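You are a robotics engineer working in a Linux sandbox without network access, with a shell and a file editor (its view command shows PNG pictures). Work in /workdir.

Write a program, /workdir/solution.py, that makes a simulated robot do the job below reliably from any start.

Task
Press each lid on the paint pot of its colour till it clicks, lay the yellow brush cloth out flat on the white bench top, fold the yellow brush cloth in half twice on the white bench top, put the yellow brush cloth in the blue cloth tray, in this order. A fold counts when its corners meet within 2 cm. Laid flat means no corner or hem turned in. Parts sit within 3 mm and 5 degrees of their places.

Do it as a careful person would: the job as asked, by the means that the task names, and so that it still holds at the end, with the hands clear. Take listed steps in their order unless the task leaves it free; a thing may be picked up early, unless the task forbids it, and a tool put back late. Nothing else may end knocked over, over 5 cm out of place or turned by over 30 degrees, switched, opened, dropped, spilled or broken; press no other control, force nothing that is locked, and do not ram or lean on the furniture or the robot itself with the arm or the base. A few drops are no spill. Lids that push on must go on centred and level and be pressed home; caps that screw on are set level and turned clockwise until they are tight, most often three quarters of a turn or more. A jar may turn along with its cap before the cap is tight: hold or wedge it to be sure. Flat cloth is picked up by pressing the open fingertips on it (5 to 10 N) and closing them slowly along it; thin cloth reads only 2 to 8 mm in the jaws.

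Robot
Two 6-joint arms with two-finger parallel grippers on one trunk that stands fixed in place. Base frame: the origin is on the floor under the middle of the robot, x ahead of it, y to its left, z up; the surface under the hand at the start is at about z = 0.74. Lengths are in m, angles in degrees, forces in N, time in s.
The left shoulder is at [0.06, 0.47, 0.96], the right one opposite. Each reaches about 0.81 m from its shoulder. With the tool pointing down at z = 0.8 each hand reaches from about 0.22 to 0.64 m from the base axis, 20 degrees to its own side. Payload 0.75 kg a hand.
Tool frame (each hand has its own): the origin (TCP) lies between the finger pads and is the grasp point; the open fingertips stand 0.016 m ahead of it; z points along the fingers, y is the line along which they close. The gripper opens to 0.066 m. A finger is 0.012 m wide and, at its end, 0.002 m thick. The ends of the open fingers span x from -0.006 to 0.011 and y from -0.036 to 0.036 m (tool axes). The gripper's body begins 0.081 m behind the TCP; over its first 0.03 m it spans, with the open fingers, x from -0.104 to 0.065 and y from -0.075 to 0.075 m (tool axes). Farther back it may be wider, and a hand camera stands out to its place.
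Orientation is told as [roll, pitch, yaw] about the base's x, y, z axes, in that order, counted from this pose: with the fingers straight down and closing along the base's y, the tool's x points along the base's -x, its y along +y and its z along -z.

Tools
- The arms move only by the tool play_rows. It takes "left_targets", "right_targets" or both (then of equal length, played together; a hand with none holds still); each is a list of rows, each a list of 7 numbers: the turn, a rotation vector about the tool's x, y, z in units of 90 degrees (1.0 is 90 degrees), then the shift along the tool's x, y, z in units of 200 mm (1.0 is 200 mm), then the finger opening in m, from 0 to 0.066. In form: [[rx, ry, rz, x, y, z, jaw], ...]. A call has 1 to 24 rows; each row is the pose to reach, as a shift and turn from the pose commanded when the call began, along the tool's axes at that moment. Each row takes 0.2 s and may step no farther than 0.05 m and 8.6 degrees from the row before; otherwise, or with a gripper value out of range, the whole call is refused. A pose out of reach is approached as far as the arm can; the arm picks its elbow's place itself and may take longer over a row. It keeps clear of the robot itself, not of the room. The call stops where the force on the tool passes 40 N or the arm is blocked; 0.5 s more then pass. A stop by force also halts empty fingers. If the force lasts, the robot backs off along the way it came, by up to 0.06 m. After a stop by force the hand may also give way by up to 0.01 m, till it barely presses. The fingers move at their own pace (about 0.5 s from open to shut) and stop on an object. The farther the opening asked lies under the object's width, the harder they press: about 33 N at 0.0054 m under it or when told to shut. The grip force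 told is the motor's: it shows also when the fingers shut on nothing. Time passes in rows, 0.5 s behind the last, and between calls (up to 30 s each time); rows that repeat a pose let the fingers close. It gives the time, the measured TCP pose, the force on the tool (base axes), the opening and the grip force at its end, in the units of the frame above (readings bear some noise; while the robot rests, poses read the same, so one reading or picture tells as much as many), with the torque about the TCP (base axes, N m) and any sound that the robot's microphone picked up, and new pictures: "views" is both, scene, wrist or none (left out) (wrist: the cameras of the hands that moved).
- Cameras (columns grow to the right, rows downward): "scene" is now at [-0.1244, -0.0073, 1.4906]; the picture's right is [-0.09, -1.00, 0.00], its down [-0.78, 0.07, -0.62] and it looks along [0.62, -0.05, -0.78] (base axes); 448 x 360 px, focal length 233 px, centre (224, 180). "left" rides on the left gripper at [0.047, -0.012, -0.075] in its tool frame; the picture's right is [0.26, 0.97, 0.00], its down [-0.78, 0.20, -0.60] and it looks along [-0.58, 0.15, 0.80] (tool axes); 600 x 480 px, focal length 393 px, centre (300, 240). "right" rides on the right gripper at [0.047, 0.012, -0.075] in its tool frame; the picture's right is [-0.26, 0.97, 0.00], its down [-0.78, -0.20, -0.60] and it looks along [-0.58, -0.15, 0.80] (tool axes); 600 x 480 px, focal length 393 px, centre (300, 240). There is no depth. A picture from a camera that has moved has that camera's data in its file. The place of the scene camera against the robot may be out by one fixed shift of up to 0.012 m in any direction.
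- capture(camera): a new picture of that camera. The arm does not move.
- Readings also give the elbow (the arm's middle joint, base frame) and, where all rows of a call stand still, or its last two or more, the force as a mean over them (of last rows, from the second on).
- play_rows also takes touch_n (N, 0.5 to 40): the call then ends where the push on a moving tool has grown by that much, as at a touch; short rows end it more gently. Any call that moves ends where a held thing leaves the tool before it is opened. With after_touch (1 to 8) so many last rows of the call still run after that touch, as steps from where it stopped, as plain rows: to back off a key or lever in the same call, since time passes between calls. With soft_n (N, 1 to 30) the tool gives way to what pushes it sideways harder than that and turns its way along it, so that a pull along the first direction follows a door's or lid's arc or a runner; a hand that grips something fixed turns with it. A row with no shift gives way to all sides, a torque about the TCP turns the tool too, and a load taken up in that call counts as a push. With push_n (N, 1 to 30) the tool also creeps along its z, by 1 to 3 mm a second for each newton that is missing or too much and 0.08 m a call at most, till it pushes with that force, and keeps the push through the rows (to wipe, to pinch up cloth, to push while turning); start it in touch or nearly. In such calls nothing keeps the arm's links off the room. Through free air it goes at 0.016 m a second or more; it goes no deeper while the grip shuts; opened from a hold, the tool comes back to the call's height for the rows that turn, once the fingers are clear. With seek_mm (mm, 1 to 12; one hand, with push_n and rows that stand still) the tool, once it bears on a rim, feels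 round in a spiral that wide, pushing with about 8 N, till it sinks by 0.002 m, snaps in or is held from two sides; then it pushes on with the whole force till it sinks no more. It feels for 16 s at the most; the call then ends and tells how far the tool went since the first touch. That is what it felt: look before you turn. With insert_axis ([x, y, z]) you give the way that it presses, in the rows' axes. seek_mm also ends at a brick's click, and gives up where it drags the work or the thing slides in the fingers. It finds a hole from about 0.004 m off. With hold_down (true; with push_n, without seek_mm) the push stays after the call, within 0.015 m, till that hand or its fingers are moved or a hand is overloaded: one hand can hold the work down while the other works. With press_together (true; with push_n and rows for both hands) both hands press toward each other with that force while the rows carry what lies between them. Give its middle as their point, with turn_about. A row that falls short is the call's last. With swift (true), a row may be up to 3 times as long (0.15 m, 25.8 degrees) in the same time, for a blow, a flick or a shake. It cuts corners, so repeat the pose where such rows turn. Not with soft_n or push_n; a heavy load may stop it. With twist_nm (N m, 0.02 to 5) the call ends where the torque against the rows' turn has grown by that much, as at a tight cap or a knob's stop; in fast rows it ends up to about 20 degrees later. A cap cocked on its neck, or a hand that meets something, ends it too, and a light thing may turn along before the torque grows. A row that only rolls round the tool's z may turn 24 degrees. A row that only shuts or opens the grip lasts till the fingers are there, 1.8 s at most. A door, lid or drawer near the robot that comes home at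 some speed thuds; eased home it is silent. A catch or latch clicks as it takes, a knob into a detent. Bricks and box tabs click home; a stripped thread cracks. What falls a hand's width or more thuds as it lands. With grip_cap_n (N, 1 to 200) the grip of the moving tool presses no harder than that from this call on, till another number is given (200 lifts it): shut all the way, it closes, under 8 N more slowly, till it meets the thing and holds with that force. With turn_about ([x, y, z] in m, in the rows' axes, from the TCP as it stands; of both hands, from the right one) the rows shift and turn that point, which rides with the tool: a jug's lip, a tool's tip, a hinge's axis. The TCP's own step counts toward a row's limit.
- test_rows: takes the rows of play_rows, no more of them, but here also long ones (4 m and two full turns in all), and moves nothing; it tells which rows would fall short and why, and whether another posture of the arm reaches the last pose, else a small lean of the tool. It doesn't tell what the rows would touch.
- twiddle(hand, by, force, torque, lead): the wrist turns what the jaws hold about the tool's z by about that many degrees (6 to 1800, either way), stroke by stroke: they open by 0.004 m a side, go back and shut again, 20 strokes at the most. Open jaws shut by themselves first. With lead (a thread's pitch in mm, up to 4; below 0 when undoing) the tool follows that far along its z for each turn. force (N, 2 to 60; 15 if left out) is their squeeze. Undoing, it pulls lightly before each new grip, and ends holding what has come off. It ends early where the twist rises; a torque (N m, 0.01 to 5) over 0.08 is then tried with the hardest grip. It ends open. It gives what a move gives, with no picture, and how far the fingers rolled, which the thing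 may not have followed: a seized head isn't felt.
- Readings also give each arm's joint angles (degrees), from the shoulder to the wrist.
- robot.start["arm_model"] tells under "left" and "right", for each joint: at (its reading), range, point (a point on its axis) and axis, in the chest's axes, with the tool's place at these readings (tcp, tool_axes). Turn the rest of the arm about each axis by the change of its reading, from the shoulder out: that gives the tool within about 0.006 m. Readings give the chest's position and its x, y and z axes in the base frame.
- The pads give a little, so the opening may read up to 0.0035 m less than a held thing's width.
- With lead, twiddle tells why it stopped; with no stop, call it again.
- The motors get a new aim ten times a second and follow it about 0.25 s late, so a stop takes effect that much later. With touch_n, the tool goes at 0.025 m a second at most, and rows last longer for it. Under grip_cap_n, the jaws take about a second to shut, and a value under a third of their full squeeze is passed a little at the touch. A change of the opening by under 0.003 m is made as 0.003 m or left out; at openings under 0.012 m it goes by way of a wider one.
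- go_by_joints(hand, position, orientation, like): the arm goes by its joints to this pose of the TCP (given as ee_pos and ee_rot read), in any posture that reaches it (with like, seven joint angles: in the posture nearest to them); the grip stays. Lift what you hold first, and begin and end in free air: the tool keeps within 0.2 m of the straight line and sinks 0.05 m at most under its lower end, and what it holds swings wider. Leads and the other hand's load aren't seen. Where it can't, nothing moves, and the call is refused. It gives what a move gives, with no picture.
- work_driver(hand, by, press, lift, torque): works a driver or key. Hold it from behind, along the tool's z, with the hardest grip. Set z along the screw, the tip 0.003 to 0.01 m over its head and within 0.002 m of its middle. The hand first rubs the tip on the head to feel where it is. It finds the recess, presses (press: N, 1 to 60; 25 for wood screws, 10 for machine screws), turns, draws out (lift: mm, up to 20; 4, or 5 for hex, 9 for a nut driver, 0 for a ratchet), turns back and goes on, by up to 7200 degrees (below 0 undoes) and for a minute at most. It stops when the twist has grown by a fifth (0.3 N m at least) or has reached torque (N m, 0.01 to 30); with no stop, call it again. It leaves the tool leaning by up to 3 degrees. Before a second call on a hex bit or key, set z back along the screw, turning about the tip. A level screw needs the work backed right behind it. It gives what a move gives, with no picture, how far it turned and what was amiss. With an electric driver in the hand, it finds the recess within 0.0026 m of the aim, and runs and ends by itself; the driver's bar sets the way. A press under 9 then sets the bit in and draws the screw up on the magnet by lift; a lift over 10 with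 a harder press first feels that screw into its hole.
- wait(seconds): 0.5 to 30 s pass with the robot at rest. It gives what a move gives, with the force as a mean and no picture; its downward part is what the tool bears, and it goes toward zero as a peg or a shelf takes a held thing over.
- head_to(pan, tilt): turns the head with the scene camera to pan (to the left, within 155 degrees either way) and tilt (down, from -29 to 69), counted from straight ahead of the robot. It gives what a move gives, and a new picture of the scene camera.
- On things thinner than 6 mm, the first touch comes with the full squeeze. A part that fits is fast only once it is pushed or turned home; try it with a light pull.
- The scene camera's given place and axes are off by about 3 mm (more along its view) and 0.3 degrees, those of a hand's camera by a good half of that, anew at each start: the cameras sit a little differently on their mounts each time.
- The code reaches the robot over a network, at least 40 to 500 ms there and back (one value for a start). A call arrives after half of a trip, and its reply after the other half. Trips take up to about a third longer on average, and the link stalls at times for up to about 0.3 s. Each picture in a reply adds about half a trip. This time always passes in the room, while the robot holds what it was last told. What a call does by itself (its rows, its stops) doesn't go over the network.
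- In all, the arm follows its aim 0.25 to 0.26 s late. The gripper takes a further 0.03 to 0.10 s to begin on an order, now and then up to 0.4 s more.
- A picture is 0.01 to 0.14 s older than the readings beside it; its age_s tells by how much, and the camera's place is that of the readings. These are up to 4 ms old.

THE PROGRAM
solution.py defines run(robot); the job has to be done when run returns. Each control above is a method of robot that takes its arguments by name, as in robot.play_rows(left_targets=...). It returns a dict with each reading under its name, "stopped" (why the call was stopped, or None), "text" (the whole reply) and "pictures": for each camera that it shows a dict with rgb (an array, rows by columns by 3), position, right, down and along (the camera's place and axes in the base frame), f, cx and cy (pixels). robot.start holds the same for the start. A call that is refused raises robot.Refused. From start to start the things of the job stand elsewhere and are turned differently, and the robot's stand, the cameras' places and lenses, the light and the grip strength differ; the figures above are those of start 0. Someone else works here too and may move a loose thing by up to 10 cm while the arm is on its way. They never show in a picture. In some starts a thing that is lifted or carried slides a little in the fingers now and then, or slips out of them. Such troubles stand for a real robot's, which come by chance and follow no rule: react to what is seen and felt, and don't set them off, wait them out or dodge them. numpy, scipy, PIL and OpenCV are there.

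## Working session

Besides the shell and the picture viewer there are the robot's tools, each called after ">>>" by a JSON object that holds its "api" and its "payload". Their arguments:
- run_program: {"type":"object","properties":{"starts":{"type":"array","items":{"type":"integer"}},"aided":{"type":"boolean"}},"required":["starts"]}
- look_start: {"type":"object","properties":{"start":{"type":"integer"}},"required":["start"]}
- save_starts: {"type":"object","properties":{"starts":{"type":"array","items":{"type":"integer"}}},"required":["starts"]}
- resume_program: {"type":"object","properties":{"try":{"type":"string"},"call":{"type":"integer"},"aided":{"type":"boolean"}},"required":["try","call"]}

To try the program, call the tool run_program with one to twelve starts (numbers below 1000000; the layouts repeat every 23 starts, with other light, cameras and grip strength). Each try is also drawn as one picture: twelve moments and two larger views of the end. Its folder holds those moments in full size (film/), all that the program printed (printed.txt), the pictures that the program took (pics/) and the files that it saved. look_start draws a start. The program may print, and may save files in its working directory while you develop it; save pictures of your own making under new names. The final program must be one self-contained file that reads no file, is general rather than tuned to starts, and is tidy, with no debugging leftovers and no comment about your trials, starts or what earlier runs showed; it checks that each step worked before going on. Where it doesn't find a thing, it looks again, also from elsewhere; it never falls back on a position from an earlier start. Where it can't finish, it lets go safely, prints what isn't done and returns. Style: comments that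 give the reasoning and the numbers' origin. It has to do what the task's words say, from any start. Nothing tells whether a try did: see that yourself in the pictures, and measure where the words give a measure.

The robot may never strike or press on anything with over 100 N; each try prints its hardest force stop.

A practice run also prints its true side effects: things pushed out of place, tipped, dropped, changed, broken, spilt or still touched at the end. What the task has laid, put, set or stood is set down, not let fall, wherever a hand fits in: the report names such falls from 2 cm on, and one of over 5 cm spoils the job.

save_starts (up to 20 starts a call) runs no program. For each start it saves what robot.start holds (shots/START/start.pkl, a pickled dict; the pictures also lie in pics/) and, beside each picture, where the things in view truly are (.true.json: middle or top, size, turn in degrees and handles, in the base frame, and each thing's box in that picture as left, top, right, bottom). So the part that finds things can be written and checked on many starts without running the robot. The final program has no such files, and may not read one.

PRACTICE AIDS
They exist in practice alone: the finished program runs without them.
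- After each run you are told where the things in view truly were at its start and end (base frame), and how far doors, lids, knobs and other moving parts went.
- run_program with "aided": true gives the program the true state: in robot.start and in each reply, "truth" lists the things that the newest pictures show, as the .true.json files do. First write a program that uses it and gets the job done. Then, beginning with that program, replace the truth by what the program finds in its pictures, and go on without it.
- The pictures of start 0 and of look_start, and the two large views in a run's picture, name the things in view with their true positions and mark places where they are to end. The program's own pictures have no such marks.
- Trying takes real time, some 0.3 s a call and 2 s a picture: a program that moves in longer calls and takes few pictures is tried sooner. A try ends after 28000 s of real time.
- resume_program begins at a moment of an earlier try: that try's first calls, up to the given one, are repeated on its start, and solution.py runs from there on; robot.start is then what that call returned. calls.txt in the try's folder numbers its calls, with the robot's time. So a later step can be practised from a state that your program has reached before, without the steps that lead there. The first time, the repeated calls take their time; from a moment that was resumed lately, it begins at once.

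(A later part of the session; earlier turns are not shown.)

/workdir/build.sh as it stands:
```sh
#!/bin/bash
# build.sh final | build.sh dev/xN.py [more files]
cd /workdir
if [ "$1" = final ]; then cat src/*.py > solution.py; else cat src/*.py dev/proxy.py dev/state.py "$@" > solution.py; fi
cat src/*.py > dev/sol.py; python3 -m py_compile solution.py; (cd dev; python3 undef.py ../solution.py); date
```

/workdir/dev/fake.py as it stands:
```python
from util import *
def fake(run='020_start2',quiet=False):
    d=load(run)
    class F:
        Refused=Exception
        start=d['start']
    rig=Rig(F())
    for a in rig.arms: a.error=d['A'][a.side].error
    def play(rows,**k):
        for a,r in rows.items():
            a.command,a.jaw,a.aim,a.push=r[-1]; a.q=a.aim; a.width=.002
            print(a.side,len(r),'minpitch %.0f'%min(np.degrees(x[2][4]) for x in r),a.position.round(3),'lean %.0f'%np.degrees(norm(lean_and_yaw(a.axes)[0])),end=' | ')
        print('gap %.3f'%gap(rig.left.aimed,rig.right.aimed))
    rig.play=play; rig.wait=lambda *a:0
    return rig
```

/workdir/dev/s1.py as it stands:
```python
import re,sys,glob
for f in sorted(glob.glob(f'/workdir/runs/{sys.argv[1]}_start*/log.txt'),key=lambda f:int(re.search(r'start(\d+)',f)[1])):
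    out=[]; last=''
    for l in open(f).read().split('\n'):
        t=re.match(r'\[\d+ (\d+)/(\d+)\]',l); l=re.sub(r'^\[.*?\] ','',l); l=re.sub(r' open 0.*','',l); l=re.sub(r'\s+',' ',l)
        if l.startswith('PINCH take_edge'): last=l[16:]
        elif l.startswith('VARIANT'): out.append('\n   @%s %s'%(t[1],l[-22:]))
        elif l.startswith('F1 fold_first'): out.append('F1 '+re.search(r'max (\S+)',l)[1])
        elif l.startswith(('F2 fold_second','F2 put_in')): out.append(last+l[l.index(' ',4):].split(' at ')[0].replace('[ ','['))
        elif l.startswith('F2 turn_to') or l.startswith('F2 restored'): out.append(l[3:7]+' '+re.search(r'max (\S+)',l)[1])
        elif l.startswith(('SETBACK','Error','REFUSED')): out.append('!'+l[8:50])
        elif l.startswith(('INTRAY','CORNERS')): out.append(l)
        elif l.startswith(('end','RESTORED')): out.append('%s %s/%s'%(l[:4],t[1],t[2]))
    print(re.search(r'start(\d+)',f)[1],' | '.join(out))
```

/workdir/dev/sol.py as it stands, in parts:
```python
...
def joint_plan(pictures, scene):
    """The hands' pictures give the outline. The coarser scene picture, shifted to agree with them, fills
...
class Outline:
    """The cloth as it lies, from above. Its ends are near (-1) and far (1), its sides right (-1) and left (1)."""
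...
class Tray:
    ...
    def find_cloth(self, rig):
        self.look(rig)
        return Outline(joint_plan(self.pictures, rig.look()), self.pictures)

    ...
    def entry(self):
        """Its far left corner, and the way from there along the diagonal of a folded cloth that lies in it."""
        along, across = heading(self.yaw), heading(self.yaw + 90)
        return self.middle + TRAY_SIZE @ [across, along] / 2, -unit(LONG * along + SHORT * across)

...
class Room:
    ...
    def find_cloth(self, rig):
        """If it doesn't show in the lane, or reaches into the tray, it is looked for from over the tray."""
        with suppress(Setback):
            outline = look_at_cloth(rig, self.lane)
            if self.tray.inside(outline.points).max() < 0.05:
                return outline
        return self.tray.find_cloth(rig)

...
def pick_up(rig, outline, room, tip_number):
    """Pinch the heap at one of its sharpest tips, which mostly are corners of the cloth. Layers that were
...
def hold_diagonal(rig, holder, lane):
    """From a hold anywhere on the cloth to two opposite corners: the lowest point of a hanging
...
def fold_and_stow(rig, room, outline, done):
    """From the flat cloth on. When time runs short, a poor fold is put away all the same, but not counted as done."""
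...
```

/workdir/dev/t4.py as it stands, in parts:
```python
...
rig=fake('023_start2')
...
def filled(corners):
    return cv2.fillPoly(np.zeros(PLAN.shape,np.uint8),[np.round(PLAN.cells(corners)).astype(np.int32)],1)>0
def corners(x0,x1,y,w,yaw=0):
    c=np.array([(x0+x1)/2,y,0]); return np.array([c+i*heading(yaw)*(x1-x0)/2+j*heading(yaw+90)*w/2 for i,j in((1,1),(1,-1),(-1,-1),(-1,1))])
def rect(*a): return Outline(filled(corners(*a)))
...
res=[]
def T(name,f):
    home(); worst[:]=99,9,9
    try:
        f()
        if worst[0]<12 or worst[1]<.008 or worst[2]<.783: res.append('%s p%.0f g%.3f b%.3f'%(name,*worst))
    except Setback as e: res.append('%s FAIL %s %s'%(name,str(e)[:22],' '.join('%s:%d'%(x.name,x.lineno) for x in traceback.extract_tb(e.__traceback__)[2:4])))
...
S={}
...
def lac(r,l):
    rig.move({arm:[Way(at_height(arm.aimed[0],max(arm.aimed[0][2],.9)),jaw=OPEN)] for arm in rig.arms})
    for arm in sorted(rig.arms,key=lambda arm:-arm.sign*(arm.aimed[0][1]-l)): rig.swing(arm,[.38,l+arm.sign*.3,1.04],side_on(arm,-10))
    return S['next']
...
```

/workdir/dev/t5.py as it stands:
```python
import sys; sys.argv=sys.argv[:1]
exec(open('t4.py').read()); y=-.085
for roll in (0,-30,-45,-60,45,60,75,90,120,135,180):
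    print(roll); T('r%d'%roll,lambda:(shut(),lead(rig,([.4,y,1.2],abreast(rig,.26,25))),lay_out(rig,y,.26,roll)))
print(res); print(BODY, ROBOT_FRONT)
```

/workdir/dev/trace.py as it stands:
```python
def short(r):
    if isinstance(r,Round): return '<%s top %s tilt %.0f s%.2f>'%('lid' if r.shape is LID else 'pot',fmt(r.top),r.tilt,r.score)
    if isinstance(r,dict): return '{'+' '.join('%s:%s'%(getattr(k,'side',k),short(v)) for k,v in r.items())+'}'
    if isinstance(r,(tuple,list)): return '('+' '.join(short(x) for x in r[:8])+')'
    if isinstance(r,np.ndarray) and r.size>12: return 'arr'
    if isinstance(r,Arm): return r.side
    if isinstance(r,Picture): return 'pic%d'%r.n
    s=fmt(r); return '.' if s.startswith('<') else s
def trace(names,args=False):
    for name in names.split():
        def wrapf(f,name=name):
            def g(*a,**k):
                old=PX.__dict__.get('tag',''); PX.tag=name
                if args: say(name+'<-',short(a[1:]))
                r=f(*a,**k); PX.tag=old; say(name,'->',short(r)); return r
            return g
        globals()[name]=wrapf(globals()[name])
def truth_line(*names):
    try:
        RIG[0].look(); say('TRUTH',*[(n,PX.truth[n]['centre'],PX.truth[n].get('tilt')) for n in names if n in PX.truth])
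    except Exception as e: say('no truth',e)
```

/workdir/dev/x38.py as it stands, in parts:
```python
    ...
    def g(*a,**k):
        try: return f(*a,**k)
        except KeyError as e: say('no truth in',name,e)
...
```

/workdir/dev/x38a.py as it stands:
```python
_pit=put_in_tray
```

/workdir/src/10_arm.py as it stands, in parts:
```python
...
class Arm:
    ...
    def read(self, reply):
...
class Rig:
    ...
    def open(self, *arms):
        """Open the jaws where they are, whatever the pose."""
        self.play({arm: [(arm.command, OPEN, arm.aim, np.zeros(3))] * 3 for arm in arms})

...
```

```bash
cd /workdir/dev && cat t4.py; grep -n "" ../runs/058_start24/log.txt | tail -22 | cut -c1-170
```

```text
from fake import *
from lay2 import things,rect as trect
import sol,sys,traceback
rig=fake('023_start2')
rig.settle=lambda *a,**k:0
def swing_to(arm,q,h):
    rig.keep_apart({arm:np.linspace(arm.aim,q,20)}); arm.aim=arm.q=q
rig.swing_to=swing_to
worst=[99,9,9]
def play(rows,**k):
    for a,r in rows.items():
        a.command,a.jaw,a.aim,a.push=r[-1]; a.q=a.aim; a.width=.002 if a.jaw==0 else a.jaw
        p=[np.degrees(x[2][4]) for x in r]; worst[0]=min(worst[0],min(np.abs(p)))
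        for x in r:
            p,ax=a.true_pose(x[2]); b=p+BODY@ax.T; worst[2]=min(worst[2],(balls(p,ax)[2:,2]-BALLS[2:,3]).min())
            if not np.all((b[:,0]>ROBOT_FRONT)|(b[:,2]>ROBOT_FRONT_TOP)): print('BODY',a.side,p.round(3)); break
    worst[1]=min(worst[1],gap(rig.left.aimed,rig.right.aimed))
rig.play=play
def filled(corners):
    return cv2.fillPoly(np.zeros(PLAN.shape,np.uint8),[np.round(PLAN.cells(corners)).astype(np.int32)],1)>0
def corners(x0,x1,y,w,yaw=0):
    c=np.array([(x0+x1)/2,y,0]); return np.array([c+i*heading(yaw)*(x1-x0)/2+j*heading(yaw+90)*w/2 for i,j in((1,1),(1,-1),(-1,-1),(-1,1))])
def rect(*a): return Outline(filled(corners(*a)))
def home():
    for a in rig.arms: a.aim=a.q=a.joints_for(np.array([.38,y+a.sign*.3,1.04]),side_on(a,-10)); a.jaw=OPEN
res=[]
def T(name,f):
    home(); worst[:]=99,9,9
    try:
        f()
        if worst[0]<12 or worst[1]<.008 or worst[2]<.783: res.append('%s p%.0f g%.3f b%.3f'%(name,*worst))
    except Setback as e: res.append('%s FAIL %s %s'%(name,str(e)[:22],' '.join('%s:%d'%(x.name,x.lineno) for x in traceback.extract_tb(e.__traceback__)[2:4])))
def shut(*arms):
    for a in arms or rig.arms: a.jaw=0;a.width=.002
S={}
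class Pic: pass
rig.look=lambda a=None:(S.setdefault('looks',[]).append(a),Pic())[1]
sol.box_in=lambda *a:S['tray']
sol.cloth_plan=lambda *a,**k:(S['mask'],None)
def lac(r,l):
    rig.move({arm:[Way(at_height(arm.aimed[0],max(arm.aimed[0][2],.9)),jaw=OPEN)] for arm in rig.arms})
    for arm in sorted(rig.arms,key=lambda arm:-arm.sign*(arm.aimed[0][1]-l)): rig.swing(arm,[.38,l+arm.sign*.3,1.04],side_on(arm,-10))
    return S['next']
sol.look_at_cloth=lac
def tail(r,arm):
    h=r.other(arm); t=h.position-S['L'][0]*UP; return ((arm.position,unit(t-arm.position)),True) if abs(t[2]-.915)<.16 else (None,False)
sol.sight_tail=tail
_tt=sol.take_tail
def tt(*a):
    r=_tt(*a); S['L'].pop(0); return r
sol.take_tail=tt
_ca=sol.far_corners; VIEWS=[]
def ca(r,lane):
    c=_ca(r,lane)
    for a in r.arms:
        p,ax=a.aimed; cam=p+ax@[.047,-.012*a.sign,-.091]; C=ax@np.array([[.26*a.sign,.97,0],[-.78,.2*a.sign,-.6],[-.58,.15*a.sign,.8]]).T
        def px(P): l=(P-cam)@C; return (l[...,:2]/l[...,2:].clip(.001)*393+[300,240]).clip(-3000,3000).astype(np.int32)
        VIEWS.append([px(c[r.other(a)]+d).tolist() for d in ([0,0,0],[.03,0,0],[0,.03,0],[0,-.03,0])])
    return c
sol.far_corners=ca
sol.hanging_widths=lambda *a:np.array([S['W'].pop(0)])
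_sl=Tray.slide
def sl(t,r,m,yaw):
    _sl(t,r,m,yaw); S['tray']=trect(dict(top=t.middle,centre=t.middle,yaw=yaw+90,size=[.23,.29]))
Tray.slide=sl
for s in map(int,sys.argv[1:]):
    res.clear(); Tt=things(s); t=dict(Tt['cloth tray']); t['size']=[.23,.29]; S['tray']=trect(t); st=Tt['paint pot strip']
    pots={c:Round(POT,np.array(st['centre'])+[0,0,.017]+k*.0595*heading(st['yaw'])) for c,k in zip(COLOURS,(-1.5,-.5,.5,1.5))}
    room=Room(pots,trect(Tt['paint pot board'])[:,1].min()); y=-.05
    def clear():
        sol.measure_lid=lambda r,a,c,g:(look_aslant(r,a,g.top,a.outward(g.top)+np.array([10,40,70,100])),look_aslant(r,a,g.top,a.outward(g.top)-np.array([60,40,90,20])),g)[2]
        def fr(g,*a): g.score=1; return g
        sol.fit_round=fr; sol.centre_round=fr; sol.holds_lid=lambda a:True
        room.clear(rig)
    T('clear',clear); y=room.lane
    for yaw in(-5,0,5):
        S['next']=rect(.27,.48,y,.298); S['mask']=filled(corners(.2,.49,y,.295,yaw))
        T('f1 %d'%yaw,lambda:fold_first(rig,rect(.272,.687,y,.295,yaw),y))
        c=min(room.left-.004,.095)-.112
        for dx in(-.015,0.02):
            T('turn %d %.2f'%(yaw,dx),lambda:turn_half_fold(rig,rect(.268+dx,.48+dx,y+.01,.298,yaw),room))
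        for dx,dy in((-.006,0),(.012,-.015)):
            T('f2 %d %.2f'%(yaw,dx),lambda:fold_second(rig,rect(.272+dx,.567+dx,c+dy,.208,yaw+3),y))
        T('dock %d'%yaw,lambda:turn_to_tray(rig,rect(.415,.57,c,.21,yaw+6),room))
        sol.joint_plan=lambda *a:filled(corners(.35,.5,-.45,.21))
        en,wy=room.tray.entry(); g=en-.157*wy
        T('tray %d'%yaw,lambda:put_in_tray(rig,rect(g[0]-.104+yaw*.002,g[0]+.104+yaw*.002,g[1],.15,40+yaw),room.tray))
        def views(o,w):
            n=len(corner_views(rig,o,w,BENCH_Z)[0])
            if n<2: res.append('views %d'%n)
        T('vb',lambda:views(rect(.27+yaw*.002,.42+yaw*.002,c,.21,yaw),heading(-50))); m=room.tray.middle
        T('vt',lambda:views(rect(m[0]-.104,m[0]+.104,m[1],.15,40+2*yaw),-wy))
        if s: continue
        for k in range(4): S['W']=[.2]*k+[.29]; T('lay%d'%k,lambda:(take_near_end(rig,rect(.272,.687,y,.295,yaw)),lay_out(rig,y,*hold_up(rig,y))))
        T('edge',lambda:straighten(rig,rect(.22,.61,y,.295,yaw),room))
    for a in rig.arms*(s==0):
      for L in([.3,.46],[.25,.46],[.2,.46],[.13,.46]):
        S['L']=list(L); T('diag'+a.side[0]+str(L[0]),lambda:(park(rig,rig.other(a)),rig.go(a,[.4,-.05,.8],facing(a,[.4,-.05])),shut(a),hold_diagonal(rig,a,y)))
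    S['W']=[.2]*4
    if s==0: T('leave',lambda:(take_near_end(rig,rect(.272,.687,y,.295,0)),hold_up(rig,y),lead(rig,([HANG[0],y,1.32],abreast(rig,.2,25)),speed=.2),leave_to(rig,rig.right)))
    for a in rig.arms: T('down1',lambda:(shut(a),put_down(rig,y)))
    T('down2',lambda:(shut(),put_down(rig,y))); T('restore',lambda:room.restore(rig))
    print(s,'lane %.3f left %.3f'%(y,room.left),'strip',room.strip_shift.round(3),*res,sep=' | ')

35:[263 544/1164] F2 held [4 3] [ -9 -43] [-13 -52] z [ 1  9 38 14] max 57/58 at [ 571 -114] open 0.25 top 0.783
36:[263 544/1164]    tips [519  54  21] [527 -64  18]
37:[270 558/1200] F2 rolled [5 2] [0 8] [-6  3] z [ 1  3  4 15] max 11/16 at [ 571 -114] open 0.26 top 0.758
38:[282 579/1224] OUT fold_second:fold_second share 0.26 [151. 208.] yaw -0 gaps 7 6 8 2 seams 0  open 0.27 d [ 9.  7.  6. 10. 11.  9.] top 0.757
39:[282 579/1224] F2 fold_second [5 2] [1 8] [-4  2] z [ 1  3  4 10] max 9/11 at [ 572 -115] open 0.27 top 0.757
40:[282 579/1224] CHECK ok
41:[289 590/1231] VIEWS bench 2 corner [0.5765, -0.1145, 0.744] sides [[1, -0.0074, 0], [-0.0074, -1, -0]]
42:[298 603/1244] TRAY True [ 0.428  -0.4862] yaw 39 2 true [0.429, -0.49] 38 open 0.27 d [ 9.  7.  6. 10. 11.  9.] top 0.757
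43:[311 633/1292] OUT turn_to_tray:turn_to_tray share 0.25 [207. 148.] yaw 34 gaps 11 3 5 6 seams 16  open 0.27 d [ 9.  7.  7. 10. 12.  9.] top 0.757
44:[311 633/1292] F2 turn_to_tray [6 3] [1 8] [-4  3] z [ 1  3  4 10] max 10/12 at [560 -52] open 0.27 top 0.757
45:[317 653/1330] PINCH take_edge [6.2]
46:[319 653/1334] EDGE right pin 0.050 from tip (in,aside,up)
47:[319 653/1334]    moved [ -6 -10] [ -6 -11] [ -5 -11] [ -5 -10]
48:[331 677/1382] TRAY True [ 0.4281 -0.4858] yaw 39 2 true [0.429, -0.49] 38 open 0.27 d [10.  5.  5. 12. 12.  8.] top 0.76
49:[332 677/1383] F2 put_in_tray [2 4] [-3  6] [-6  0] z [ 5  8  9 16] max 9/12 at [ 504 -387] open 0.27 top 0.76
50:[332 677/1383] INTRAY [209. 150.] yaw 28 inside 0.005 seams 2
51:[338 686/1390] VIEWS tray 2 corner [0.5061, -0.3751, 0.748] sides [[0.8854, 0.4648, 0], [-0.4648, 0.8854, 0]]
52:[338 686/1390] SLIDE from [ 0.4281 -0.4858] 39 to [ 0.459  -0.3772] -13
53:[354 721/1423] TRAY True [ 0.4565 -0.38  ] yaw -12 2 true [0.459, -0.386] -13 open 0.27 d [10.  6.  5. 13. 13.  8.] top 0.76
54:[355 721/1424] F2 restored [4 1] [2 7] [-5  5] z [ 5  8  9 16] max 10/13 at [ 586 -379] open 0.27 top 0.76
55:[357 726/1427] RESTORED
56:[357 726/1427] end, MB 278
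```

```bash
cd /workdir/dev && python3 - <<'E'
s=open('t4.py').read()
head=s[:s.index("    for yaw in(-5,0,5):")]
open('t5.py','w').write(head+'''
    c=min(room.left-.004,.095)-.112; en,wy=room.tray.entry(); g=en-.157*wy; m=room.tray.middle
    seq=[rect(.27,.476,y,.297),rect(.272,.567,c,.208,3),rect(.415,.565,c,.208,3),rect(g[0]-.104,g[0]+.104,g[1],.15,40)]
    def lac2(r,l): S['next']=seq.pop(0); return lac(r,l)
    sol.look_at_cloth=lac2; S['mask']=filled(corners(.2,.49,y,.295,0))
    sol.joint_plan=lambda *a:filled(corners(m[0]-.104,m[0]+.104,m[1],.15,40)); Outline.seams=lambda s:0
    M=np.zeros((200,200),bool); M[:150,:150]=1; n=[]
    sol.close_up=lambda *a:(n.append(1),(np.random.rand(200,200)*.01,M,np.ones((200,200),bool)))[1]
    rig.reply=dict(t=100); done=set()
    T('all',lambda:fold_and_stow(rig,room,rect(.272,.687,y,.295,0),done)); res.append('%d views %d done'%(len(n),len(done)))
    seq.append(Outline(sol.joint_plan())); S['L']=[.25,.46]
    T('again',lambda:hold_diagonal(rig,pick_up(rig,room.find_cloth(rig),room,None),y))
    print(s,'lane %.3f'%y,*res,sep=' | ')
''')
E
python3 t5.py 0 3 4 8 13 20
```

```text
0 | lane -0.085 | 4 views 2 done | again p6 g0.121 b0.816
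3 | lane -0.104 | 4 views 2 done | again p6 g0.121 b0.816
4 | lane -0.085 | 4 views 2 done | again p6 g0.121 b0.816
8 | lane -0.085 | 4 views 2 done | again p6 g0.121 b0.816
13 | lane -0.099 | 4 views 2 done | again p6 g0.121 b0.816
20 | lane -0.085 | 4 views 2 done | again p6 g0.121 b0.816
```

```bash
cd /workdir/dev && sed 's/worst\[0\]=min(worst\[0\],min(np.abs(p)))/worst[0]=min(worst[0],min(np.abs(p))); min(np.abs(p))<12 and print(a.side,round(min(np.abs(p))),[f.name for f in traceback.extract_stack()[-6:-1]])/' t5.py > t5b.py && python3 t5b.py 3
```

```text
left 6 ['T', '<lambda>', 'hold_diagonal', 'jolt', 'move']
3 | lane -0.104 | 4 views 2 done | again p6 g0.121 b0.816
```

```bash
cd /workdir && ./build.sh dev/trace.py dev/x38a.py dev/xe.py dev/xf.py dev/x38.py >/dev/null; cp -r src dev/src_ctx19a
```

```text
(no output)
```

>>> {"api": "run_program", "payload": {"starts": [46,49,50,53,54,56,59,63,64,65,66,67], "aided": true}}

```text
start 46: the program ran to its end; ended at 1937 s after 1088 calls; force stops 1, the hardest at 40 N; side effects: cloth tray was pushed out of place; brush cloth is still touched; picture: runs/059_start46/film.png
truly, at the start (base frame, m): paint pot strip middle [0.441, 0.382, 0.765], turned -73.0 degrees; blue pot lid middle [0.354, 0.2, 0.754], turned 95.0 degrees; green pot lid middle [0.365, 0.109, 0.754], turned -119.0 degrees; red pot lid middle [0.315, 0.373, 0.751], turned 54.0 degrees; black pot lid middle [0.347, 0.267, 0.754], turned 95.0 degrees; yellow brush cloth middle [0.495, -0.048, 0.763], its own corners [[0.417, -0.129, 0.741], [0.49, -0.067, 0.741], [0.587, 0.027, 0.747], [0.415, -0.085, 0.757]], 22% lying open; white bench top top [0.6, -0.23, 0.74], turned -90.0 degrees; cloth tray top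 [0.457, -0.447, 0.744], turned -116.0 degrees; paint pot board middle [0.395, 0.238, 0.744], turned -85.0 degrees
truly, at the end (base frame, m): paint pot strip middle [0.438, 0.384, 0.765], turned -74.0 degrees; blue pot lid middle [0.413, 0.472, 0.774], turned 97.0 degrees; green pot lid middle [0.429, 0.414, 0.778], turned -118.0 degrees; red pot lid middle [0.446, 0.357, 0.782], turned 58.0 degrees; black pot lid middle [0.462, 0.299, 0.786], turned 97.0 degrees; yellow brush cloth middle [0.434, -0.049, 1.252], its own corners [[0.469, 0.004, 1.262], [0.402, -0.031, 1.324], [0.452, -0.005, 1.237], [0.476, 0.005, 1.254]], 9% lying open; white bench top top [0.6, -0.23, 0.74], turned -90.0 degrees; cloth tray top [0.42, -0.485, 0.744], turned -52.0 degrees; blue cloth tray middle [0.42, -0.485, 0.752], turned -52.0 degrees
Spreading the cloth afresh: the corners of a fold don't meet.
Spreading the cloth afresh: the corners of a fold don't meet.
Spreading the cloth afresh: the corners of a fold don't meet.
Spreading the cloth afresh: the cloth can't be pinched up.
dev time cap

start 49: the program ran to its end; ended at 1953 s after 1060 calls; force stops 0; side effects: cloth tray was pushed out of place; picture: runs/059_start49/film.png
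truly, at the start (base frame, m): paint pot strip middle [0.442, 0.117, 0.766], turned 79.0 degrees; blue pot lid middle [0.438, 0.325, 0.754], turned 88.0 degrees; green pot lid middle [0.288, 0.325, 0.753], turned -149.0 degrees; red pot lid middle [0.376, 0.337, 0.754], turned 80.0 degrees; black pot lid middle [0.332, 0.167, 0.754], turned -113.0 degrees; yellow brush cloth middle [0.498, -0.055, 0.763], its own corners [[0.432, -0.148, 0.742], [0.515, -0.068, 0.741], [0.564, 0.033, 0.741], [0.442, -0.074, 0.781]], 24% lying open; white bench top top [0.6, -0.23, 0.74], turned -90.0 degrees; cloth tray top [0.431, -0.383, 0.744], turned -103.0 degrees; paint pot board middle [0.37, 0.21, 0.744], turned -95.0 degrees; blue cloth tray middle [0.431, -0.383, 0.752], turned -103.0 degrees
truly, at the end (base frame, m): paint pot strip middle [0.428, 0.194, 0.766], turned 79.0 degrees; blue pot lid middle [0.41, 0.106, 0.781], turned 89.0 degrees; green pot lid middle [0.422, 0.165, 0.781], turned -170.0 degrees; red pot lid middle [0.434, 0.224, 0.781], turned 121.0 degrees; black pot lid middle [0.446, 0.283, 0.781], turned -111.0 degrees; yellow brush cloth middle [0.426, -0.505, 0.748], its own corners [[0.452, -0.386, 0.752], [0.456, -0.392, 0.757], [0.448, -0.385, 0.745], [0.445, -0.384, 0.748]], 27% lying open; white bench top top [0.6, -0.23, 0.74], turned -90.0 degrees; cloth tray top [0.436, -0.507, 0.744], turned -51.0 degrees; paint pot board middle [0.369, 0.21, 0.744], turned -95.0 degrees; blue cloth tray middle [0.436, -0.507, 0.752], turned -51.0 degrees
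Spreading the cloth afresh: the corners of a fold don't meet.
Spreading the cloth afresh: the corners of a fold don't meet.
Spreading the cloth afresh: the corners of a fold don't meet.
dev time cap

start 50: the program ran to its end; ended at 1442 s after 832 calls; force stops 0; side effects: none; picture: runs/059_start50/film.png
truly, at the start (base frame, m): paint pot strip middle [0.433, 0.311, 0.766], turned -75.0 degrees; blue pot lid middle [0.292, 0.178, 0.754], turned -21.0 degrees; green pot lid middle [0.342, 0.102, 0.754], turned -73.0 degrees; red pot lid middle [0.307, 0.37, 0.752], turned -111.0 degrees; black pot lid middle [0.344, 0.268, 0.754], turned -180.0 degrees; yellow brush cloth middle [0.457, -0.088, 0.762], its own corners [[0.377, -0.17, 0.745], [0.474, -0.104, 0.741], [0.532, -0.009, 0.741], [0.395, -0.103, 0.761]], 24% lying open; white bench top top [0.6, -0.23, 0.74], turned -90.0 degrees; cloth tray top [0.448, -0.339, 0.744], turned -89.0 degrees; paint pot board middle [0.365, 0.233, 0.744], turned -86.0 degrees; blue cloth tray middle [0.448, -0.339, 0.752], turned -89.0 degrees
truly, at the end (base frame, m): paint pot strip middle [0.433, 0.313, 0.766], turned -75.0 degrees; blue pot lid middle [0.409, 0.4, 0.781], turned -15.0 degrees; green pot lid middle [0.425, 0.342, 0.781], turned -72.0 degrees; red pot lid middle [0.441, 0.284, 0.781], turned -110.0 degrees; black pot lid middle [0.456, 0.227, 0.782], turned 173.0 degrees; yellow brush cloth middle [0.443, -0.346, 0.749], its own corners [[0.547, -0.278, 0.745], [0.531, -0.274, 0.748], [0.541, -0.274, 0.75], [0.543, -0.284, 0.756]], 26% lying open; white bench top top [0.6, -0.23, 0.74], turned -90.0 degrees; cloth tray top [0.449, -0.339, 0.744], turned -89.0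 degrees; blue cloth tray middle [0.449, -0.339, 0.752], turned -89.0 degrees; paint pot board middle [0.365, 0.233, 0.744], turned -86.0 degrees
Spreading the cloth afresh: the corners of a fold don't meet.
Spreading the cloth afresh: an arm couldn't follow its path.
Spreading the cloth afresh: the cloth hangs too low.
All done.

start 53: the program ran to its end; ended at 1637 s after 940 calls; force stops 1, the hardest at 40 N; side effects: none; picture: runs/059_start53/film.png
truly, at the start (base frame, m): paint pot strip middle [0.406, 0.18, 0.766], turned -93.0 degrees; blue pot lid middle [0.326, 0.206, 0.754], turned 92.0 degrees; green pot lid middle [0.283, 0.127, 0.752], turned 18.0 degrees; red pot lid middle [0.306, 0.337, 0.754], turned -83.0 degrees; black pot lid middle [0.323, 0.274, 0.754], turned 92.0 degrees; yellow brush cloth middle [0.489, -0.066, 0.762], its own corners [[0.415, -0.153, 0.747], [0.505, -0.1, 0.741], [0.572, 0.01, 0.741], [0.402, -0.118, 0.748]], 25% lying open; white bench top top [0.6, -0.23, 0.74], turned -90.0 degrees; cloth tray top [0.453, -0.508, 0.744], turned -111.0 degrees; paint pot board middle [0.37, 0.241, 0.744], turned -88.0 degrees
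truly, at the end (base frame, m): paint pot strip middle [0.4, 0.192, 0.766], turned -92.0 degrees; blue pot lid middle [0.403, 0.282, 0.781], turned 92.0 degrees; green pot lid middle [0.401, 0.222, 0.781], turned -20.0 degrees; red pot lid middle [0.4, 0.161, 0.782], turned -83.0 degrees; black pot lid middle [0.397, 0.102, 0.782], turned 104.0 degrees; yellow brush cloth middle [0.456, -0.516, 0.748], its own corners [[0.577, -0.511, 0.756], [0.577, -0.5, 0.749], [0.577, -0.498, 0.748], [0.576, -0.498, 0.745]], 27% lying open; white bench top top [0.6, -0.23, 0.74], turned -90.0 degrees; cloth tray top [0.452, -0.509, 0.744], turned -110.0 degrees; blue cloth tray middle [0.452, -0.509, 0.752], turned -110.0 degrees; paint pot board middle [0.369, 0.241, 0.744], turned -88.0 degrees
Spreading the cloth afresh: the corners of a fold don't meet.
Spreading the cloth afresh: the corners of a fold don't meet.
All done.

start 54: the program ran to its end; ended at 816 s after 488 calls; force stops 0; side effects: none; picture: runs/059_start54/film.png
truly, at the start (base frame, m): paint pot strip middle [0.419, 0.283, 0.766], turned -83.0 degrees; blue pot lid middle [0.315, 0.208, 0.754], turned 86.0 degrees; green pot lid middle [0.353, 0.107, 0.754], turned 141.0 degrees; red pot lid middle [0.302, 0.369, 0.753], turned 109.0 degrees; black pot lid middle [0.319, 0.275, 0.754], turned 86.0 degrees; yellow brush cloth middle [0.486, -0.096, 0.758], its own corners [[0.411, -0.188, 0.741], [0.487, -0.12, 0.741], [0.569, -0.064, 0.741], [0.398, -0.122, 0.747]], 28% lying open; white bench top top [0.6, -0.23, 0.74], turned -90.0 degrees; cloth tray top [0.435, -0.346, 0.744], turned -75.0 degrees; paint pot board middle [0.362, 0.239, 0.744], turned -94.0 degrees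; blue cloth tray middle [0.435, -0.346, 0.752], turned -75.0 degrees
truly, at the end (base frame, m): paint pot strip middle [0.419, 0.283, 0.766], turned -82.0 degrees; blue pot lid middle [0.407, 0.373, 0.781], turned 87.0 degrees; green pot lid middle [0.415, 0.313, 0.781], turned 138.0 degrees; red pot lid middle [0.423, 0.254, 0.781], turned 104.0 degrees; black pot lid middle [0.431, 0.194, 0.781], turned 91.0 degrees; yellow brush cloth middle [0.439, -0.351, 0.747], its own corners [[0.524, -0.27, 0.753], [0.522, -0.26, 0.751], [0.527, -0.264, 0.746], [0.528, -0.267, 0.745]], 27% lying open; white bench top top [0.6, -0.23, 0.74], turned -90.0 degrees; cloth tray top [0.437, -0.347, 0.744], turned -74.0 degrees; blue cloth tray middle [0.437, -0.347, 0.752], turned -74.0 degrees; paint pot board middle [0.362, 0.239, 0.744], turned -94.0 degrees
All done.

start 56: the program ran to its end; ended at 915 s after 541 calls; force stops 0; side effects: none; picture: runs/059_start56/film.png
truly, at the start (base frame, m): paint pot strip middle [0.424, 0.134, 0.766], turned 85.0 degrees; blue pot lid middle [0.342, 0.2, 0.754], turned 85.0 degrees; green pot lid middle [0.301, 0.117, 0.752], turned 99.0 degrees; red pot lid middle [0.319, 0.353, 0.752], turned 29.0 degrees; black pot lid middle [0.316, 0.264, 0.754], turned 82.0 degrees; yellow brush cloth middle [0.456, -0.068, 0.763], its own corners [[0.376, -0.148, 0.741], [0.469, -0.09, 0.741], [0.531, -0.008, 0.741], [0.352, -0.071, 0.741]], 23% lying open; white bench top top [0.6, -0.23, 0.74], turned -90.0 degrees; cloth tray top [0.432, -0.369, 0.744], turned -92.0 degrees; paint pot board middle [0.389, 0.23, 0.744], turned -95.0 degrees; blue cloth tray middle [0.432, -0.369, 0.752], turned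 -92.0 degrees
truly, at the end (base frame, m): paint pot strip middle [0.422, 0.148, 0.766], turned 86.0 degrees; blue pot lid middle [0.415, 0.058, 0.781], turned 89.0 degrees; green pot lid middle [0.42, 0.118, 0.781], turned 86.0 degrees; red pot lid middle [0.424, 0.178, 0.781], turned 21.0 degrees; black pot lid middle [0.429, 0.238, 0.781], turned 82.0 degrees; yellow brush cloth middle [0.435, -0.38, 0.748], its own corners [[0.542, -0.326, 0.758], [0.538, -0.318, 0.755], [0.54, -0.318, 0.752], [0.539, -0.323, 0.749]], 26% lying open; white bench top top [0.6, -0.23, 0.74], turned -90.0 degrees; cloth tray top [0.432, -0.376, 0.744], turned -91.0 degrees; blue cloth tray middle [0.432, -0.376, 0.752], turned -91.0 degrees; paint pot board middle [0.389, 0.231, 0.744], turned -95.0 degrees
All done.

start 59: the program ran to its end; ended at 1919 s after 904 calls; force stops 0; side effects: cloth tray was pushed out of place; picture: runs/059_start59/film.png
truly, at the start (base frame, m): paint pot strip middle [0.458, 0.142, 0.766], turned 82.0 degrees; blue pot lid middle [0.448, 0.319, 0.754], turned 72.0 degrees; green pot lid middle [0.354, 0.109, 0.754], turned 49.0 degrees; red pot lid middle [0.357, 0.326, 0.754], turned 82.0 degrees; black pot lid middle [0.388, 0.254, 0.754], turned -23.0 degrees; yellow brush cloth middle [0.457, -0.088, 0.762], its own corners [[0.377, -0.17, 0.745], [0.474, -0.104, 0.741], [0.532, -0.009, 0.741], [0.395, -0.103, 0.761]], 24% lying open; white bench top top [0.6, -0.23, 0.74], turned -90.0 degrees; cloth tray top [0.452, -0.467, 0.744], turned -64.0 degrees; paint pot board middle [0.387, 0.219, 0.744], turned -98.0 degrees
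truly, at the end (base frame, m): paint pot strip middle [0.453, 0.145, 0.766], turned 82.0 degrees; blue pot lid middle [0.44, 0.056, 0.781], turned 73.0 degrees; green pot lid middle [0.448, 0.115, 0.781], turned 44.0 degrees; red pot lid middle [0.457, 0.175, 0.781], turned 79.0 degrees; black pot lid middle [0.465, 0.234, 0.781], turned -23.0 degrees; yellow brush cloth middle [0.424, -0.29, 0.753], its own corners [[0.531, -0.467, 0.741], [0.515, -0.185, 0.741], [0.421, -0.107, 0.741], [0.319, -0.299, 0.745]], 35% lying open; white bench top top [0.6, -0.23, 0.74], turned -90.0 degrees; cloth tray top [0.427, -0.681, 0.744], turned -51.0 degrees; blue cloth tray middle [0.427, -0.681, 0.752], turned -51.0 degrees; paint pot board middle [0.387, 0.219, 0.744], turned -98.0 degrees
Spreading the cloth afresh: a pose is out of reach.
Spreading the cloth afresh: a pose is out of reach.
Spreading the cloth afresh: a pose is out of reach.
Spreading the cloth afresh: a pose is out of reach.
Spreading the cloth afresh: a pose is out of reach.
Spreading the cloth afresh: a pose is out of reach.
Spreading the cloth afresh: a pose is out of reach.
Spreading the cloth afresh: a pose is out of reach.
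Spreading the cloth afresh: a pose is out of reach.
Spreading the cloth afresh: a pose is out of reach.
Spreading the cloth afresh: a pose is out of reach.
dev time cap

start 63: the program ran to its end; ended at 1898 s after 1019 calls; force stops 0; side effects: cloth tray was pushed out of place; brush cloth is still touched; picture: runs/059_start63/film.png
truly, at the start (base frame, m): paint pot strip middle [0.434, 0.183, 0.766], turned -77.0 degrees; blue pot lid middle [0.362, 0.358, 0.754], turned -57.0 degrees; green pot lid middle [0.313, 0.105, 0.752], turned 87.0 degrees; red pot lid middle [0.283, 0.346, 0.753], turned 98.0 degrees; black pot lid middle [0.324, 0.279, 0.754], turned 87.0 degrees; yellow brush cloth middle [0.457, -0.088, 0.762], its own corners [[0.377, -0.17, 0.745], [0.474, -0.104, 0.741], [0.532, -0.009, 0.741], [0.395, -0.103, 0.761]], 24% lying open; white bench top top [0.6, -0.23, 0.74], turned -90.0 degrees; cloth tray top [0.418, -0.404, 0.744], turned -83.0 degrees; paint pot board middle [0.367, 0.242, 0.744], turned -93.0 degrees; blue cloth tray middle [0.418, -0.404, 0.752], turned -83.0 degrees
truly, at the end (base frame, m): paint pot strip middle [0.422, 0.227, 0.766], turned -76.0 degrees; blue pot lid middle [0.401, 0.314, 0.781], turned -57.0 degrees; green pot lid middle [0.415, 0.256, 0.782], turned 88.0 degrees; red pot lid middle [0.429, 0.198, 0.781], turned 110.0 degrees; black pot lid middle [0.443, 0.14, 0.781], turned 89.0 degrees; yellow brush cloth middle [0.438, -0.026, 1.043], its own corners [[0.455, -0.101, 1.002], [0.363, -0.053, 0.825], [0.461, 0.042, 0.943], [0.442, -0.002, 1.187]], 13% lying open; white bench top top [0.6, -0.23, 0.74], turned -90.0 degrees; cloth tray top [0.432, -0.482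, 0.744], turned -51.0 degrees; blue cloth tray middle [0.432, -0.482, 0.752], turned -51.0 degrees
Spreading the cloth afresh: the corners of a fold don't meet.
Spreading the cloth afresh: the cloth hangs too low.
Spreading the cloth afresh: the corners of a fold don't meet.
Spreading the cloth afresh: the corners of a fold don't meet.
Spreading the cloth afresh: a pose is out of reach.
dev time cap

start 64: the program ran to its end; ended at 1177 s after 583 calls; force stops 0; side effects: none; picture: runs/059_start64/film.png
truly, at the start (base frame, m): paint pot strip middle [0.416, 0.183, 0.766], turned -93.0 degrees; blue pot lid middle [0.313, 0.2, 0.754], turned -56.0 degrees; green pot lid middle [0.273, 0.097, 0.75], turned 157.0 degrees; red pot lid middle [0.307, 0.35, 0.754], turned -19.0 degrees; black pot lid middle [0.331, 0.268, 0.754], turned 87.0 degrees; yellow brush cloth middle [0.477, -0.059, 0.762], its own corners [[0.401, -0.137, 0.75], [0.484, -0.08, 0.741], [0.596, 0.003, 0.744], [0.375, -0.075, 0.774]], 24% lying open; white bench top top [0.6, -0.23, 0.74], turned -90.0 degrees; cloth tray top [0.451, -0.488, 0.744], turned -69.0 degrees; paint pot board middle [0.374, 0.232, 0.744], turned -93.0 degrees
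truly, at the end (base frame, m): paint pot strip middle [0.408, 0.197, 0.766], turned -91.0 degrees; blue pot lid middle [0.41, 0.287, 0.781], turned -55.0 degrees; green pot lid middle [0.408, 0.227, 0.781], turned 135.0 degrees; red pot lid middle [0.407, 0.167, 0.781], turned -21.0 degrees; black pot lid middle [0.405, 0.107, 0.781], turned 88.0 degrees; yellow brush cloth middle [0.453, -0.503, 0.748], its own corners [[0.527, -0.42, 0.755], [0.529, -0.408, 0.756], [0.534, -0.41, 0.751], [0.534, -0.414, 0.745]], 27% lying open; white bench top top [0.6, -0.23, 0.74], turned -90.0 degrees; cloth tray top [0.449, -0.49, 0.744], turned -69.0 degrees; blue cloth tray middle [0.449, -0.49, 0.752], turned -69.0 degrees; paint pot board middle [0.374, 0.232, 0.744], turned -93.0 degrees
All done.

start 65: the program ran to its end; ended at 2038 s after 1075 calls; force stops 0; side effects: cloth tray was pushed out of place; brush cloth is still touched; picture: runs/059_start65/film.png
truly, at the start (base frame, m): paint pot strip middle [0.403, 0.17, 0.766], turned -93.0 degrees; blue pot lid middle [0.292, 0.215, 0.754], turned 84.0 degrees; green pot lid middle [0.335, 0.286, 0.754], turned -126.0 degrees; red pot lid middle [0.284, 0.369, 0.754], turned 174.0 degrees; black pot lid middle [0.402, 0.365, 0.754], turned 13.0 degrees; yellow brush cloth middle [0.457, -0.088, 0.762], its own corners [[0.377, -0.17, 0.745], [0.474, -0.104, 0.741], [0.532, -0.009, 0.741], [0.395, -0.103, 0.761]], 24% lying open; white bench top top [0.6, -0.23, 0.74], turned -90.0 degrees; cloth tray top [0.448, -0.419, 0.744], turned -80.0 degrees; paint pot board middle [0.341, 0.244, 0.744], turned -96.0 degrees; blue cloth tray middle [0.448, -0.419, 0.752], turned -80.0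 degrees
truly, at the end (base frame, m): paint pot strip middle [0.392, 0.225, 0.766], turned -94.0 degrees; blue pot lid middle [0.398, 0.315, 0.781], turned 84.0 degrees; green pot lid middle [0.394, 0.255, 0.781], turned -99.0 degrees; red pot lid middle [0.39, 0.195, 0.781], turned 161.0 degrees; black pot lid middle [0.386, 0.135, 0.781], turned 13.0 degrees; yellow brush cloth middle [0.405, -0.086, 1.015], its own corners [[0.411, 0.154, 1.073], [0.435, -0.148, 0.843], [0.402, -0.32, 1.048], [0.37, -0.063, 0.948]], 21% lying open; cloth tray top [0.426, -0.494, 0.744], turned -52.0 degrees; paint pot board middle [0.341, 0.244, 0.744], turned -96.0 degrees; blue cloth tray middle [0.426, -0.494, 0.752], turned -52.0 degrees
Spreading the cloth afresh: the corners of a fold don't meet.
Spreading the cloth afresh: the corners of a fold don't meet.
Spreading the cloth afresh: the corners of a fold don't meet.
dev time cap

start 66: the program ran to its end; ended at 1023 s after 490 calls; force stops 0; side effects: none; picture: runs/059_start66/film.png
truly, at the start (base frame, m): paint pot strip middle [0.379, 0.308, 0.766], turned -95.0 degrees; blue pot lid middle [0.276, 0.267, 0.754], turned 92.0 degrees; green pot lid middle [0.295, 0.175, 0.754], turned -132.0 degrees; red pot lid middle [0.27, 0.403, 0.754], turned 92.0 degrees; black pot lid middle [0.273, 0.335, 0.754], turned 92.0 degrees; yellow brush cloth middle [0.465, -0.072, 0.763], its own corners [[0.388, -0.149, 0.744], [0.477, -0.088, 0.741], [0.536, -0.01, 0.741], [0.366, -0.066, 0.741]], 21% lying open; white bench top top [0.6, -0.18, 0.74], turned -90.0 degrees; cloth tray top [0.447, -0.302, 0.744], turned -85.0 degrees; paint pot board middle [0.319, 0.303, 0.744], turned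 -88.0 degrees; blue cloth tray middle [0.447, -0.302, 0.752], turned -85.0 degrees
truly, at the end (base frame, m): paint pot strip middle [0.378, 0.308, 0.766], turned -96.0 degrees; blue pot lid middle [0.387, 0.398, 0.781], turned 86.0 degrees; green pot lid middle [0.381, 0.338, 0.781], turned -124.0 degrees; red pot lid middle [0.375, 0.278, 0.781], turned 73.0 degrees; black pot lid middle [0.369, 0.219, 0.781], turned 65.0 degrees; yellow brush cloth middle [0.461, -0.312, 0.747], its own corners [[0.568, -0.258, 0.752], [0.567, -0.249, 0.752], [0.568, -0.249, 0.746], [0.566, -0.256, 0.745]], 27% lying open; white bench top top [0.6, -0.18, 0.74], turned -90.0 degrees; cloth tray top [0.448, -0.302, 0.744], turned -84.0 degrees; paint pot board middle [0.319, 0.303, 0.744], turned -88.0 degrees; blue cloth tray middle [0.448, -0.302, 0.752], turned -84.0 degrees
All done.

start 67: the program ran to its end; ended at 1833 s after 837 calls; force stops 1, the hardest at 40 N; side effects: cloth tray was pushed out of place; brush cloth is still touched; picture: runs/059_start67/film.png
truly, at the start (base frame, m): paint pot strip middle [0.42, 0.119, 0.766], turned 83.0 degrees; blue pot lid middle [0.43, 0.328, 0.754], turned -69.0 degrees; green pot lid middle [0.308, 0.106, 0.753], turned -52.0 degrees; red pot lid middle [0.338, 0.378, 0.753], turned -139.0 degrees; black pot lid middle [0.292, 0.184, 0.754], turned -136.0 degrees; yellow brush cloth middle [0.424, -0.04, 0.767], its own corners [[0.351, -0.117, 0.741], [0.433, -0.051, 0.741], [0.479, 0.052, 0.741], [0.357, -0.09, 0.745]], 18% lying open; white bench top top [0.6, -0.23, 0.74], turned -90.0 degrees; cloth tray top [0.454, -0.452, 0.744], turned -70.0 degrees; paint pot board middle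 [0.367, 0.243, 0.744], turned -89.0 degrees
truly, at the end (base frame, m): paint pot strip middle [0.431, 0.155, 0.766], turned 96.0 degrees; blue pot lid middle [0.441, 0.065, 0.781], turned -56.0 degrees; green pot lid middle [0.435, 0.125, 0.781], turned -41.0 degrees; red pot lid middle [0.428, 0.185, 0.781], turned -124.0 degrees; black pot lid middle [0.422, 0.245, 0.781], turned -116.0 degrees; yellow brush cloth middle [0.457, -0.048, 1.112], its own corners [[0.486, -0.08, 0.878], [0.495, 0.019, 1.121], [0.424, -0.024, 1.268], [0.412, -0.085, 0.964]], 8% lying open; white bench top top [0.6, -0.23, 0.74], turned -90.0 degrees; cloth tray top [0.429, -0.532, 0.744], turned -51.0 degrees; blue cloth tray middle [0.429, -0.532, 0.752], turned -51.0 degrees
Spreading the cloth afresh: the cloth isn't in the fingers.
dev time cap
```

```bash
cd /workdir && python3 - <<'E'
s=open('dev/s1.py').read()
s=s.replace("('INTRAY','CORNERS')","('INTRAY','MEET','FORCED','CHECK False','TIME')").replace("out.append('\\n   @%s %s'%(t[1],l[-22:]))","out.append(l)").replace("        elif l.startswith('F1 fold_first'): out.append('F1 '","        elif l.startswith('close_pots'): out.append('LIDS@'+t[1])\n        elif l.startswith('F1 fold_first'): out.append('\\n    @'+t[1]+' F1 '").replace("out.append(last+l[l.index(' ',4):].split(' at ')[0].replace('[ ','['))","out.append(last+l[3:6]+' '+re.search(r'max (\\S+)',l)[1])")
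open('dev/s2.py','w').write(s)
E
python3 dev/s2.py 059
```

```text
46 VARIANT 0 | LIDS@326 | 
    @654 F1 9/19 | [9.7, 8.1]fol 9/11 | MEET bench True [6, 10, 8] true 9/11 | turn 10/12 | [3.6]put 15/18 | INTRAY [150 205] share 0.25 inside 0.023 | CHECK False [ 1 -2] seams 823 yaw -44 | !the corners of a fold don't meet insist<fo | INTRAY [150 205] share 0.25 inside 0.022 | 
    @1181 F1 13/18 | !stopped in row 5 (right hand): the force o | [4.7, 6.1]fol 41/41 | CHECK False [10 1] seams 8 yaw 5 | !the corners of a fold don't meet insist<fo | 
    @1572 F1 20/31 | [4.9, 2.7]fol 13/15 | MEET bench True [13, 10, 14] true 13/15 | turn 13/13 | [6.1]put 14/17 | INTRAY [213 154] share 0.26 inside 0.009 | CHECK False [5 5] seams 509 yaw 32 | !the corners of a fold don't meet insist<fo | INTRAY [213 153] share 0.26 inside 0.009 | !the cloth can't be pinched up pick_up<spre | INTRAY [211 153] share 0.26 inside 0.010 | TIME UP | end, 1937/4005
49 VARIANT 3 | LIDS@329 | 
    @871 F1 17/22 | [3, 3]fol 28/28 | CHECK False [1 5] seams 839 yaw -4 | !the corners of a fold don't meet insist<fo | 
    @1275 F1 2/11 | [3.7, 3.2]fol 19/19 | MEET bench True [0, 12, 0] true 19/19 | turn 19/19 | [3.5]put 20/20 | INTRAY [202 157] share 0.26 inside 0.027 | MEET tray False [11, 6, 20] true 20/20 | !the corners of a fold don't meet insist<fo | INTRAY [205 157] share 0.26 inside 0.026 | !an arm couldn't follow its path play<move< | 
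    @1769 F1 8/17 | [9.5, 11.2]fol 11/16 | MEET bench True [0, 11, 7] true 11/16 | turn 12/16 | [6.3]put 14/16 | INTRAY [204 150] share 0.25 inside 0.026 | MEET tray True [14, 0, 0] true 14/16 | FORCED | !the corners of a fold don't meet insist<fo | TIME UP | end, 1953/4001
50 VARIANT 4 | LIDS@361 | 
    @638 F1 4/14 | [11.5, 2.9]fol 20/24 | CHECK False [2 0] seams 2640 yaw 5 | !the corners of a fold don't meet insist<fo | !an arm couldn't follow its path play<move< | !an arm couldn't follow its path play<move< | !the cloth hangs too low take_tail<take_tai | 
    @1236 F1 13/14 | [7.7, 2.9]fol 21/22 | MEET bench True [0, 8, 9] true 21/22 | turn 22/23 | [3.4]put 17/17 | INTRAY [200 153] share 0.25 inside 0.023 | MEET tray True [0, 6, 7] true 17/17 | REST 1438/2951 | rest 16/18 | end, 1442/2954
53 VARIANT 7 | LIDS@322 | 
    @686 F1 9/15 | !stopped in row 4 (right hand): the force o | [9.6, 2.6]fol 47/49 | CHECK False [14 -3] seams 1355 yaw 7 | !the corners of a fold don't meet insist<fo | 
    @1041 F1 7/16 | [6.5, 2.3]fol 36/36 | CHECK False [11 1] seams 547 yaw 5 | !the corners of a fold don't meet insist<fo | 
    @1412 F1 12/22 | [3.1, 6.2]fol 16/17 | MEET bench True [0, 13, 15] true 16/17 | turn 16/17 | [6.2]put 14/18 | INTRAY [212 151] share 0.26 inside 0.015 | MEET tray True [2, 0, 0] true 14/18 | REST 1636/3290 | rest 13/17 | end, 1637/3291
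54 VARIANT 8 | LIDS@330 | 
    @611 F1 7/14 | [4.7, 4.3]fol 15/18 | MEET bench True [4, 14, 9] true 15/18 | turn 13/17 | [4]put 11/11 | INTRAY [207 152] share 0.26 inside 0.018 | MEET tray True [0, 6, 8] true 11/11 | REST 812/1504 | rest 10/11 | end, 816/1508
56 VARIANT 10 | LIDS@330 | 
    @684 F1 9/12 | [4.6, 4.7]fol 8/10 | MEET bench True [0, 7, 10] true 8/10 | turn 9/10 | [4.6]put 9/10 | INTRAY [208 149] share 0.25 inside 0.021 | MEET tray True [9, 0, 8] true 9/10 | REST 914/1820 | rest 9/10 | end, 915/1822
59 VARIANT 13 | LIDS@385 | !a pose is out of reach move<lead<lay<lay<l | !a pose is out of reach move<lead<put_down< | !a pose is out of reach move<hand_over<hold | !a pose is out of reach move<lead<put_down< | !a pose is out of reach move<lead<lay<lay<l | !a pose is out of reach move<lead<put_down< | !a pose is out of reach move<hand_over<hold | !a pose is out of reach move<lead<put_down< | !a pose is out of reach move<hand_over<hold | !a pose is out of reach move<lead<put_down< | !an arm couldn't follow its path play<move< | !a pose is out of reach move<hand_over<hold | !a pose is out of reach move<lead<put_down< | !a pose is out of reach move<hand_over<hold | !a pose is out of reach move<lead<put_down< | !a pose is out of reach move<hand_over<hold | !a pose is out of reach move<lead<put_down< | !a pose is out of reach move<hand_over<hold | !a pose is out of reach move<lead<put_down< | !a pose is out of reach move<lead<lay<lay<l | !a pose is out of reach move<lead<put_down< | !a pose is out of reach move<hand_over<hold | !a pose is out of reach move<lead<put_down< | TIME UP | end, 1919/4000
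63 VARIANT 17 | LIDS@324 | 
    @882 F1 31/34 | [2.7, 2.7]fol 59/59 | CHECK False [22 13] seams 1941 yaw 5 | !the corners of a fold don't meet insist<fo | !the cloth hangs too low take_tail<take_tai | 
    @1332 F1 13/13 | [6.3, 2.4]fol 42/44 | CHECK False [6 1] seams 1321 yaw 8 | !the corners of a fold don't meet insist<fo | 
    @1721 F1 21/26 | CHECK False [-1 -1] seams 116 yaw -1 | !the corners of a fold don't meet insist<fo | !a pose is out of reach move<take_tail<take | !an arm couldn't follow its path play<move< | TIME UP | end, 1898/4001
64 VARIANT 18 | LIDS@395 | !an arm couldn't follow its path play<move< | 
    @896 F1 8/10 | [4.3, 6.6]fol 10/13 | MEET bench True [6, 10, 8] true 10/13 | turn 9/12 | [5]put 12/13 | INTRAY [206 149] share 0.25 inside 0.009 | MEET tray True [0, 12, 7] true 12/13 | REST 1175/2163 | rest 12/14 | end, 1177/2165
65 VARIANT 19 | LIDS@353 | 
    @703 F1 6/12 | [5, 7.3]fol 7/7 | MEET bench True [5, 7, 7] true 7/7 | turn 7/10 | [3.4]put 17/19 | INTRAY [151 209] share 0.26 inside 0.013 | MEET tray False [15, 17, 11] true 17/19 | !the corners of a fold don't meet insist<fo | INTRAY [151 208] share 0.26 inside 0.014 | 
    @1204 F1 9/12 | [3.4, 2.7]fol 42/43 | CHECK False [12 1] seams 87 yaw 6 | !the corners of a fold don't meet insist<fo | 
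    @1618 F1 4/13 | [12.3, 6.4]fol 10/11 | MEET bench True [5, 8, 0] true 10/11 | turn 11/12 | [3.1]put 11/11 | INTRAY [148 207] share 0.25 inside 0.013 | MEET tray True [10, 9, 10] true 11/11 | FORCED | !the corners of a fold don't meet insist<fo | INTRAY [148 207] share 0.25 inside 0.013 | TIME UP | end, 2038/4001
66 VARIANT 20 | LIDS@385 | 
    @772 F1 9/13 | [12.2, 8.9]fol 7/9 | MEET bench True [0, 6, 0] true 7/9 | turn 7/9 | [6.3]put 8/10 | INTRAY [211 150] share 0.26 inside 0.004 | MEET tray True [8, 0, 1] true 8/10 | REST 1017/1821 | rest 9/11 | end, 1023/1825
67 VARIANT 21 | LIDS@432 | !an arm couldn't follow its path play<move< | !an arm couldn't follow its path play<move< | !stopped in row 3 (left hand): the force on | !the cloth isn't in the fingers still_held< | TIME UP | end, 1832/4008
```

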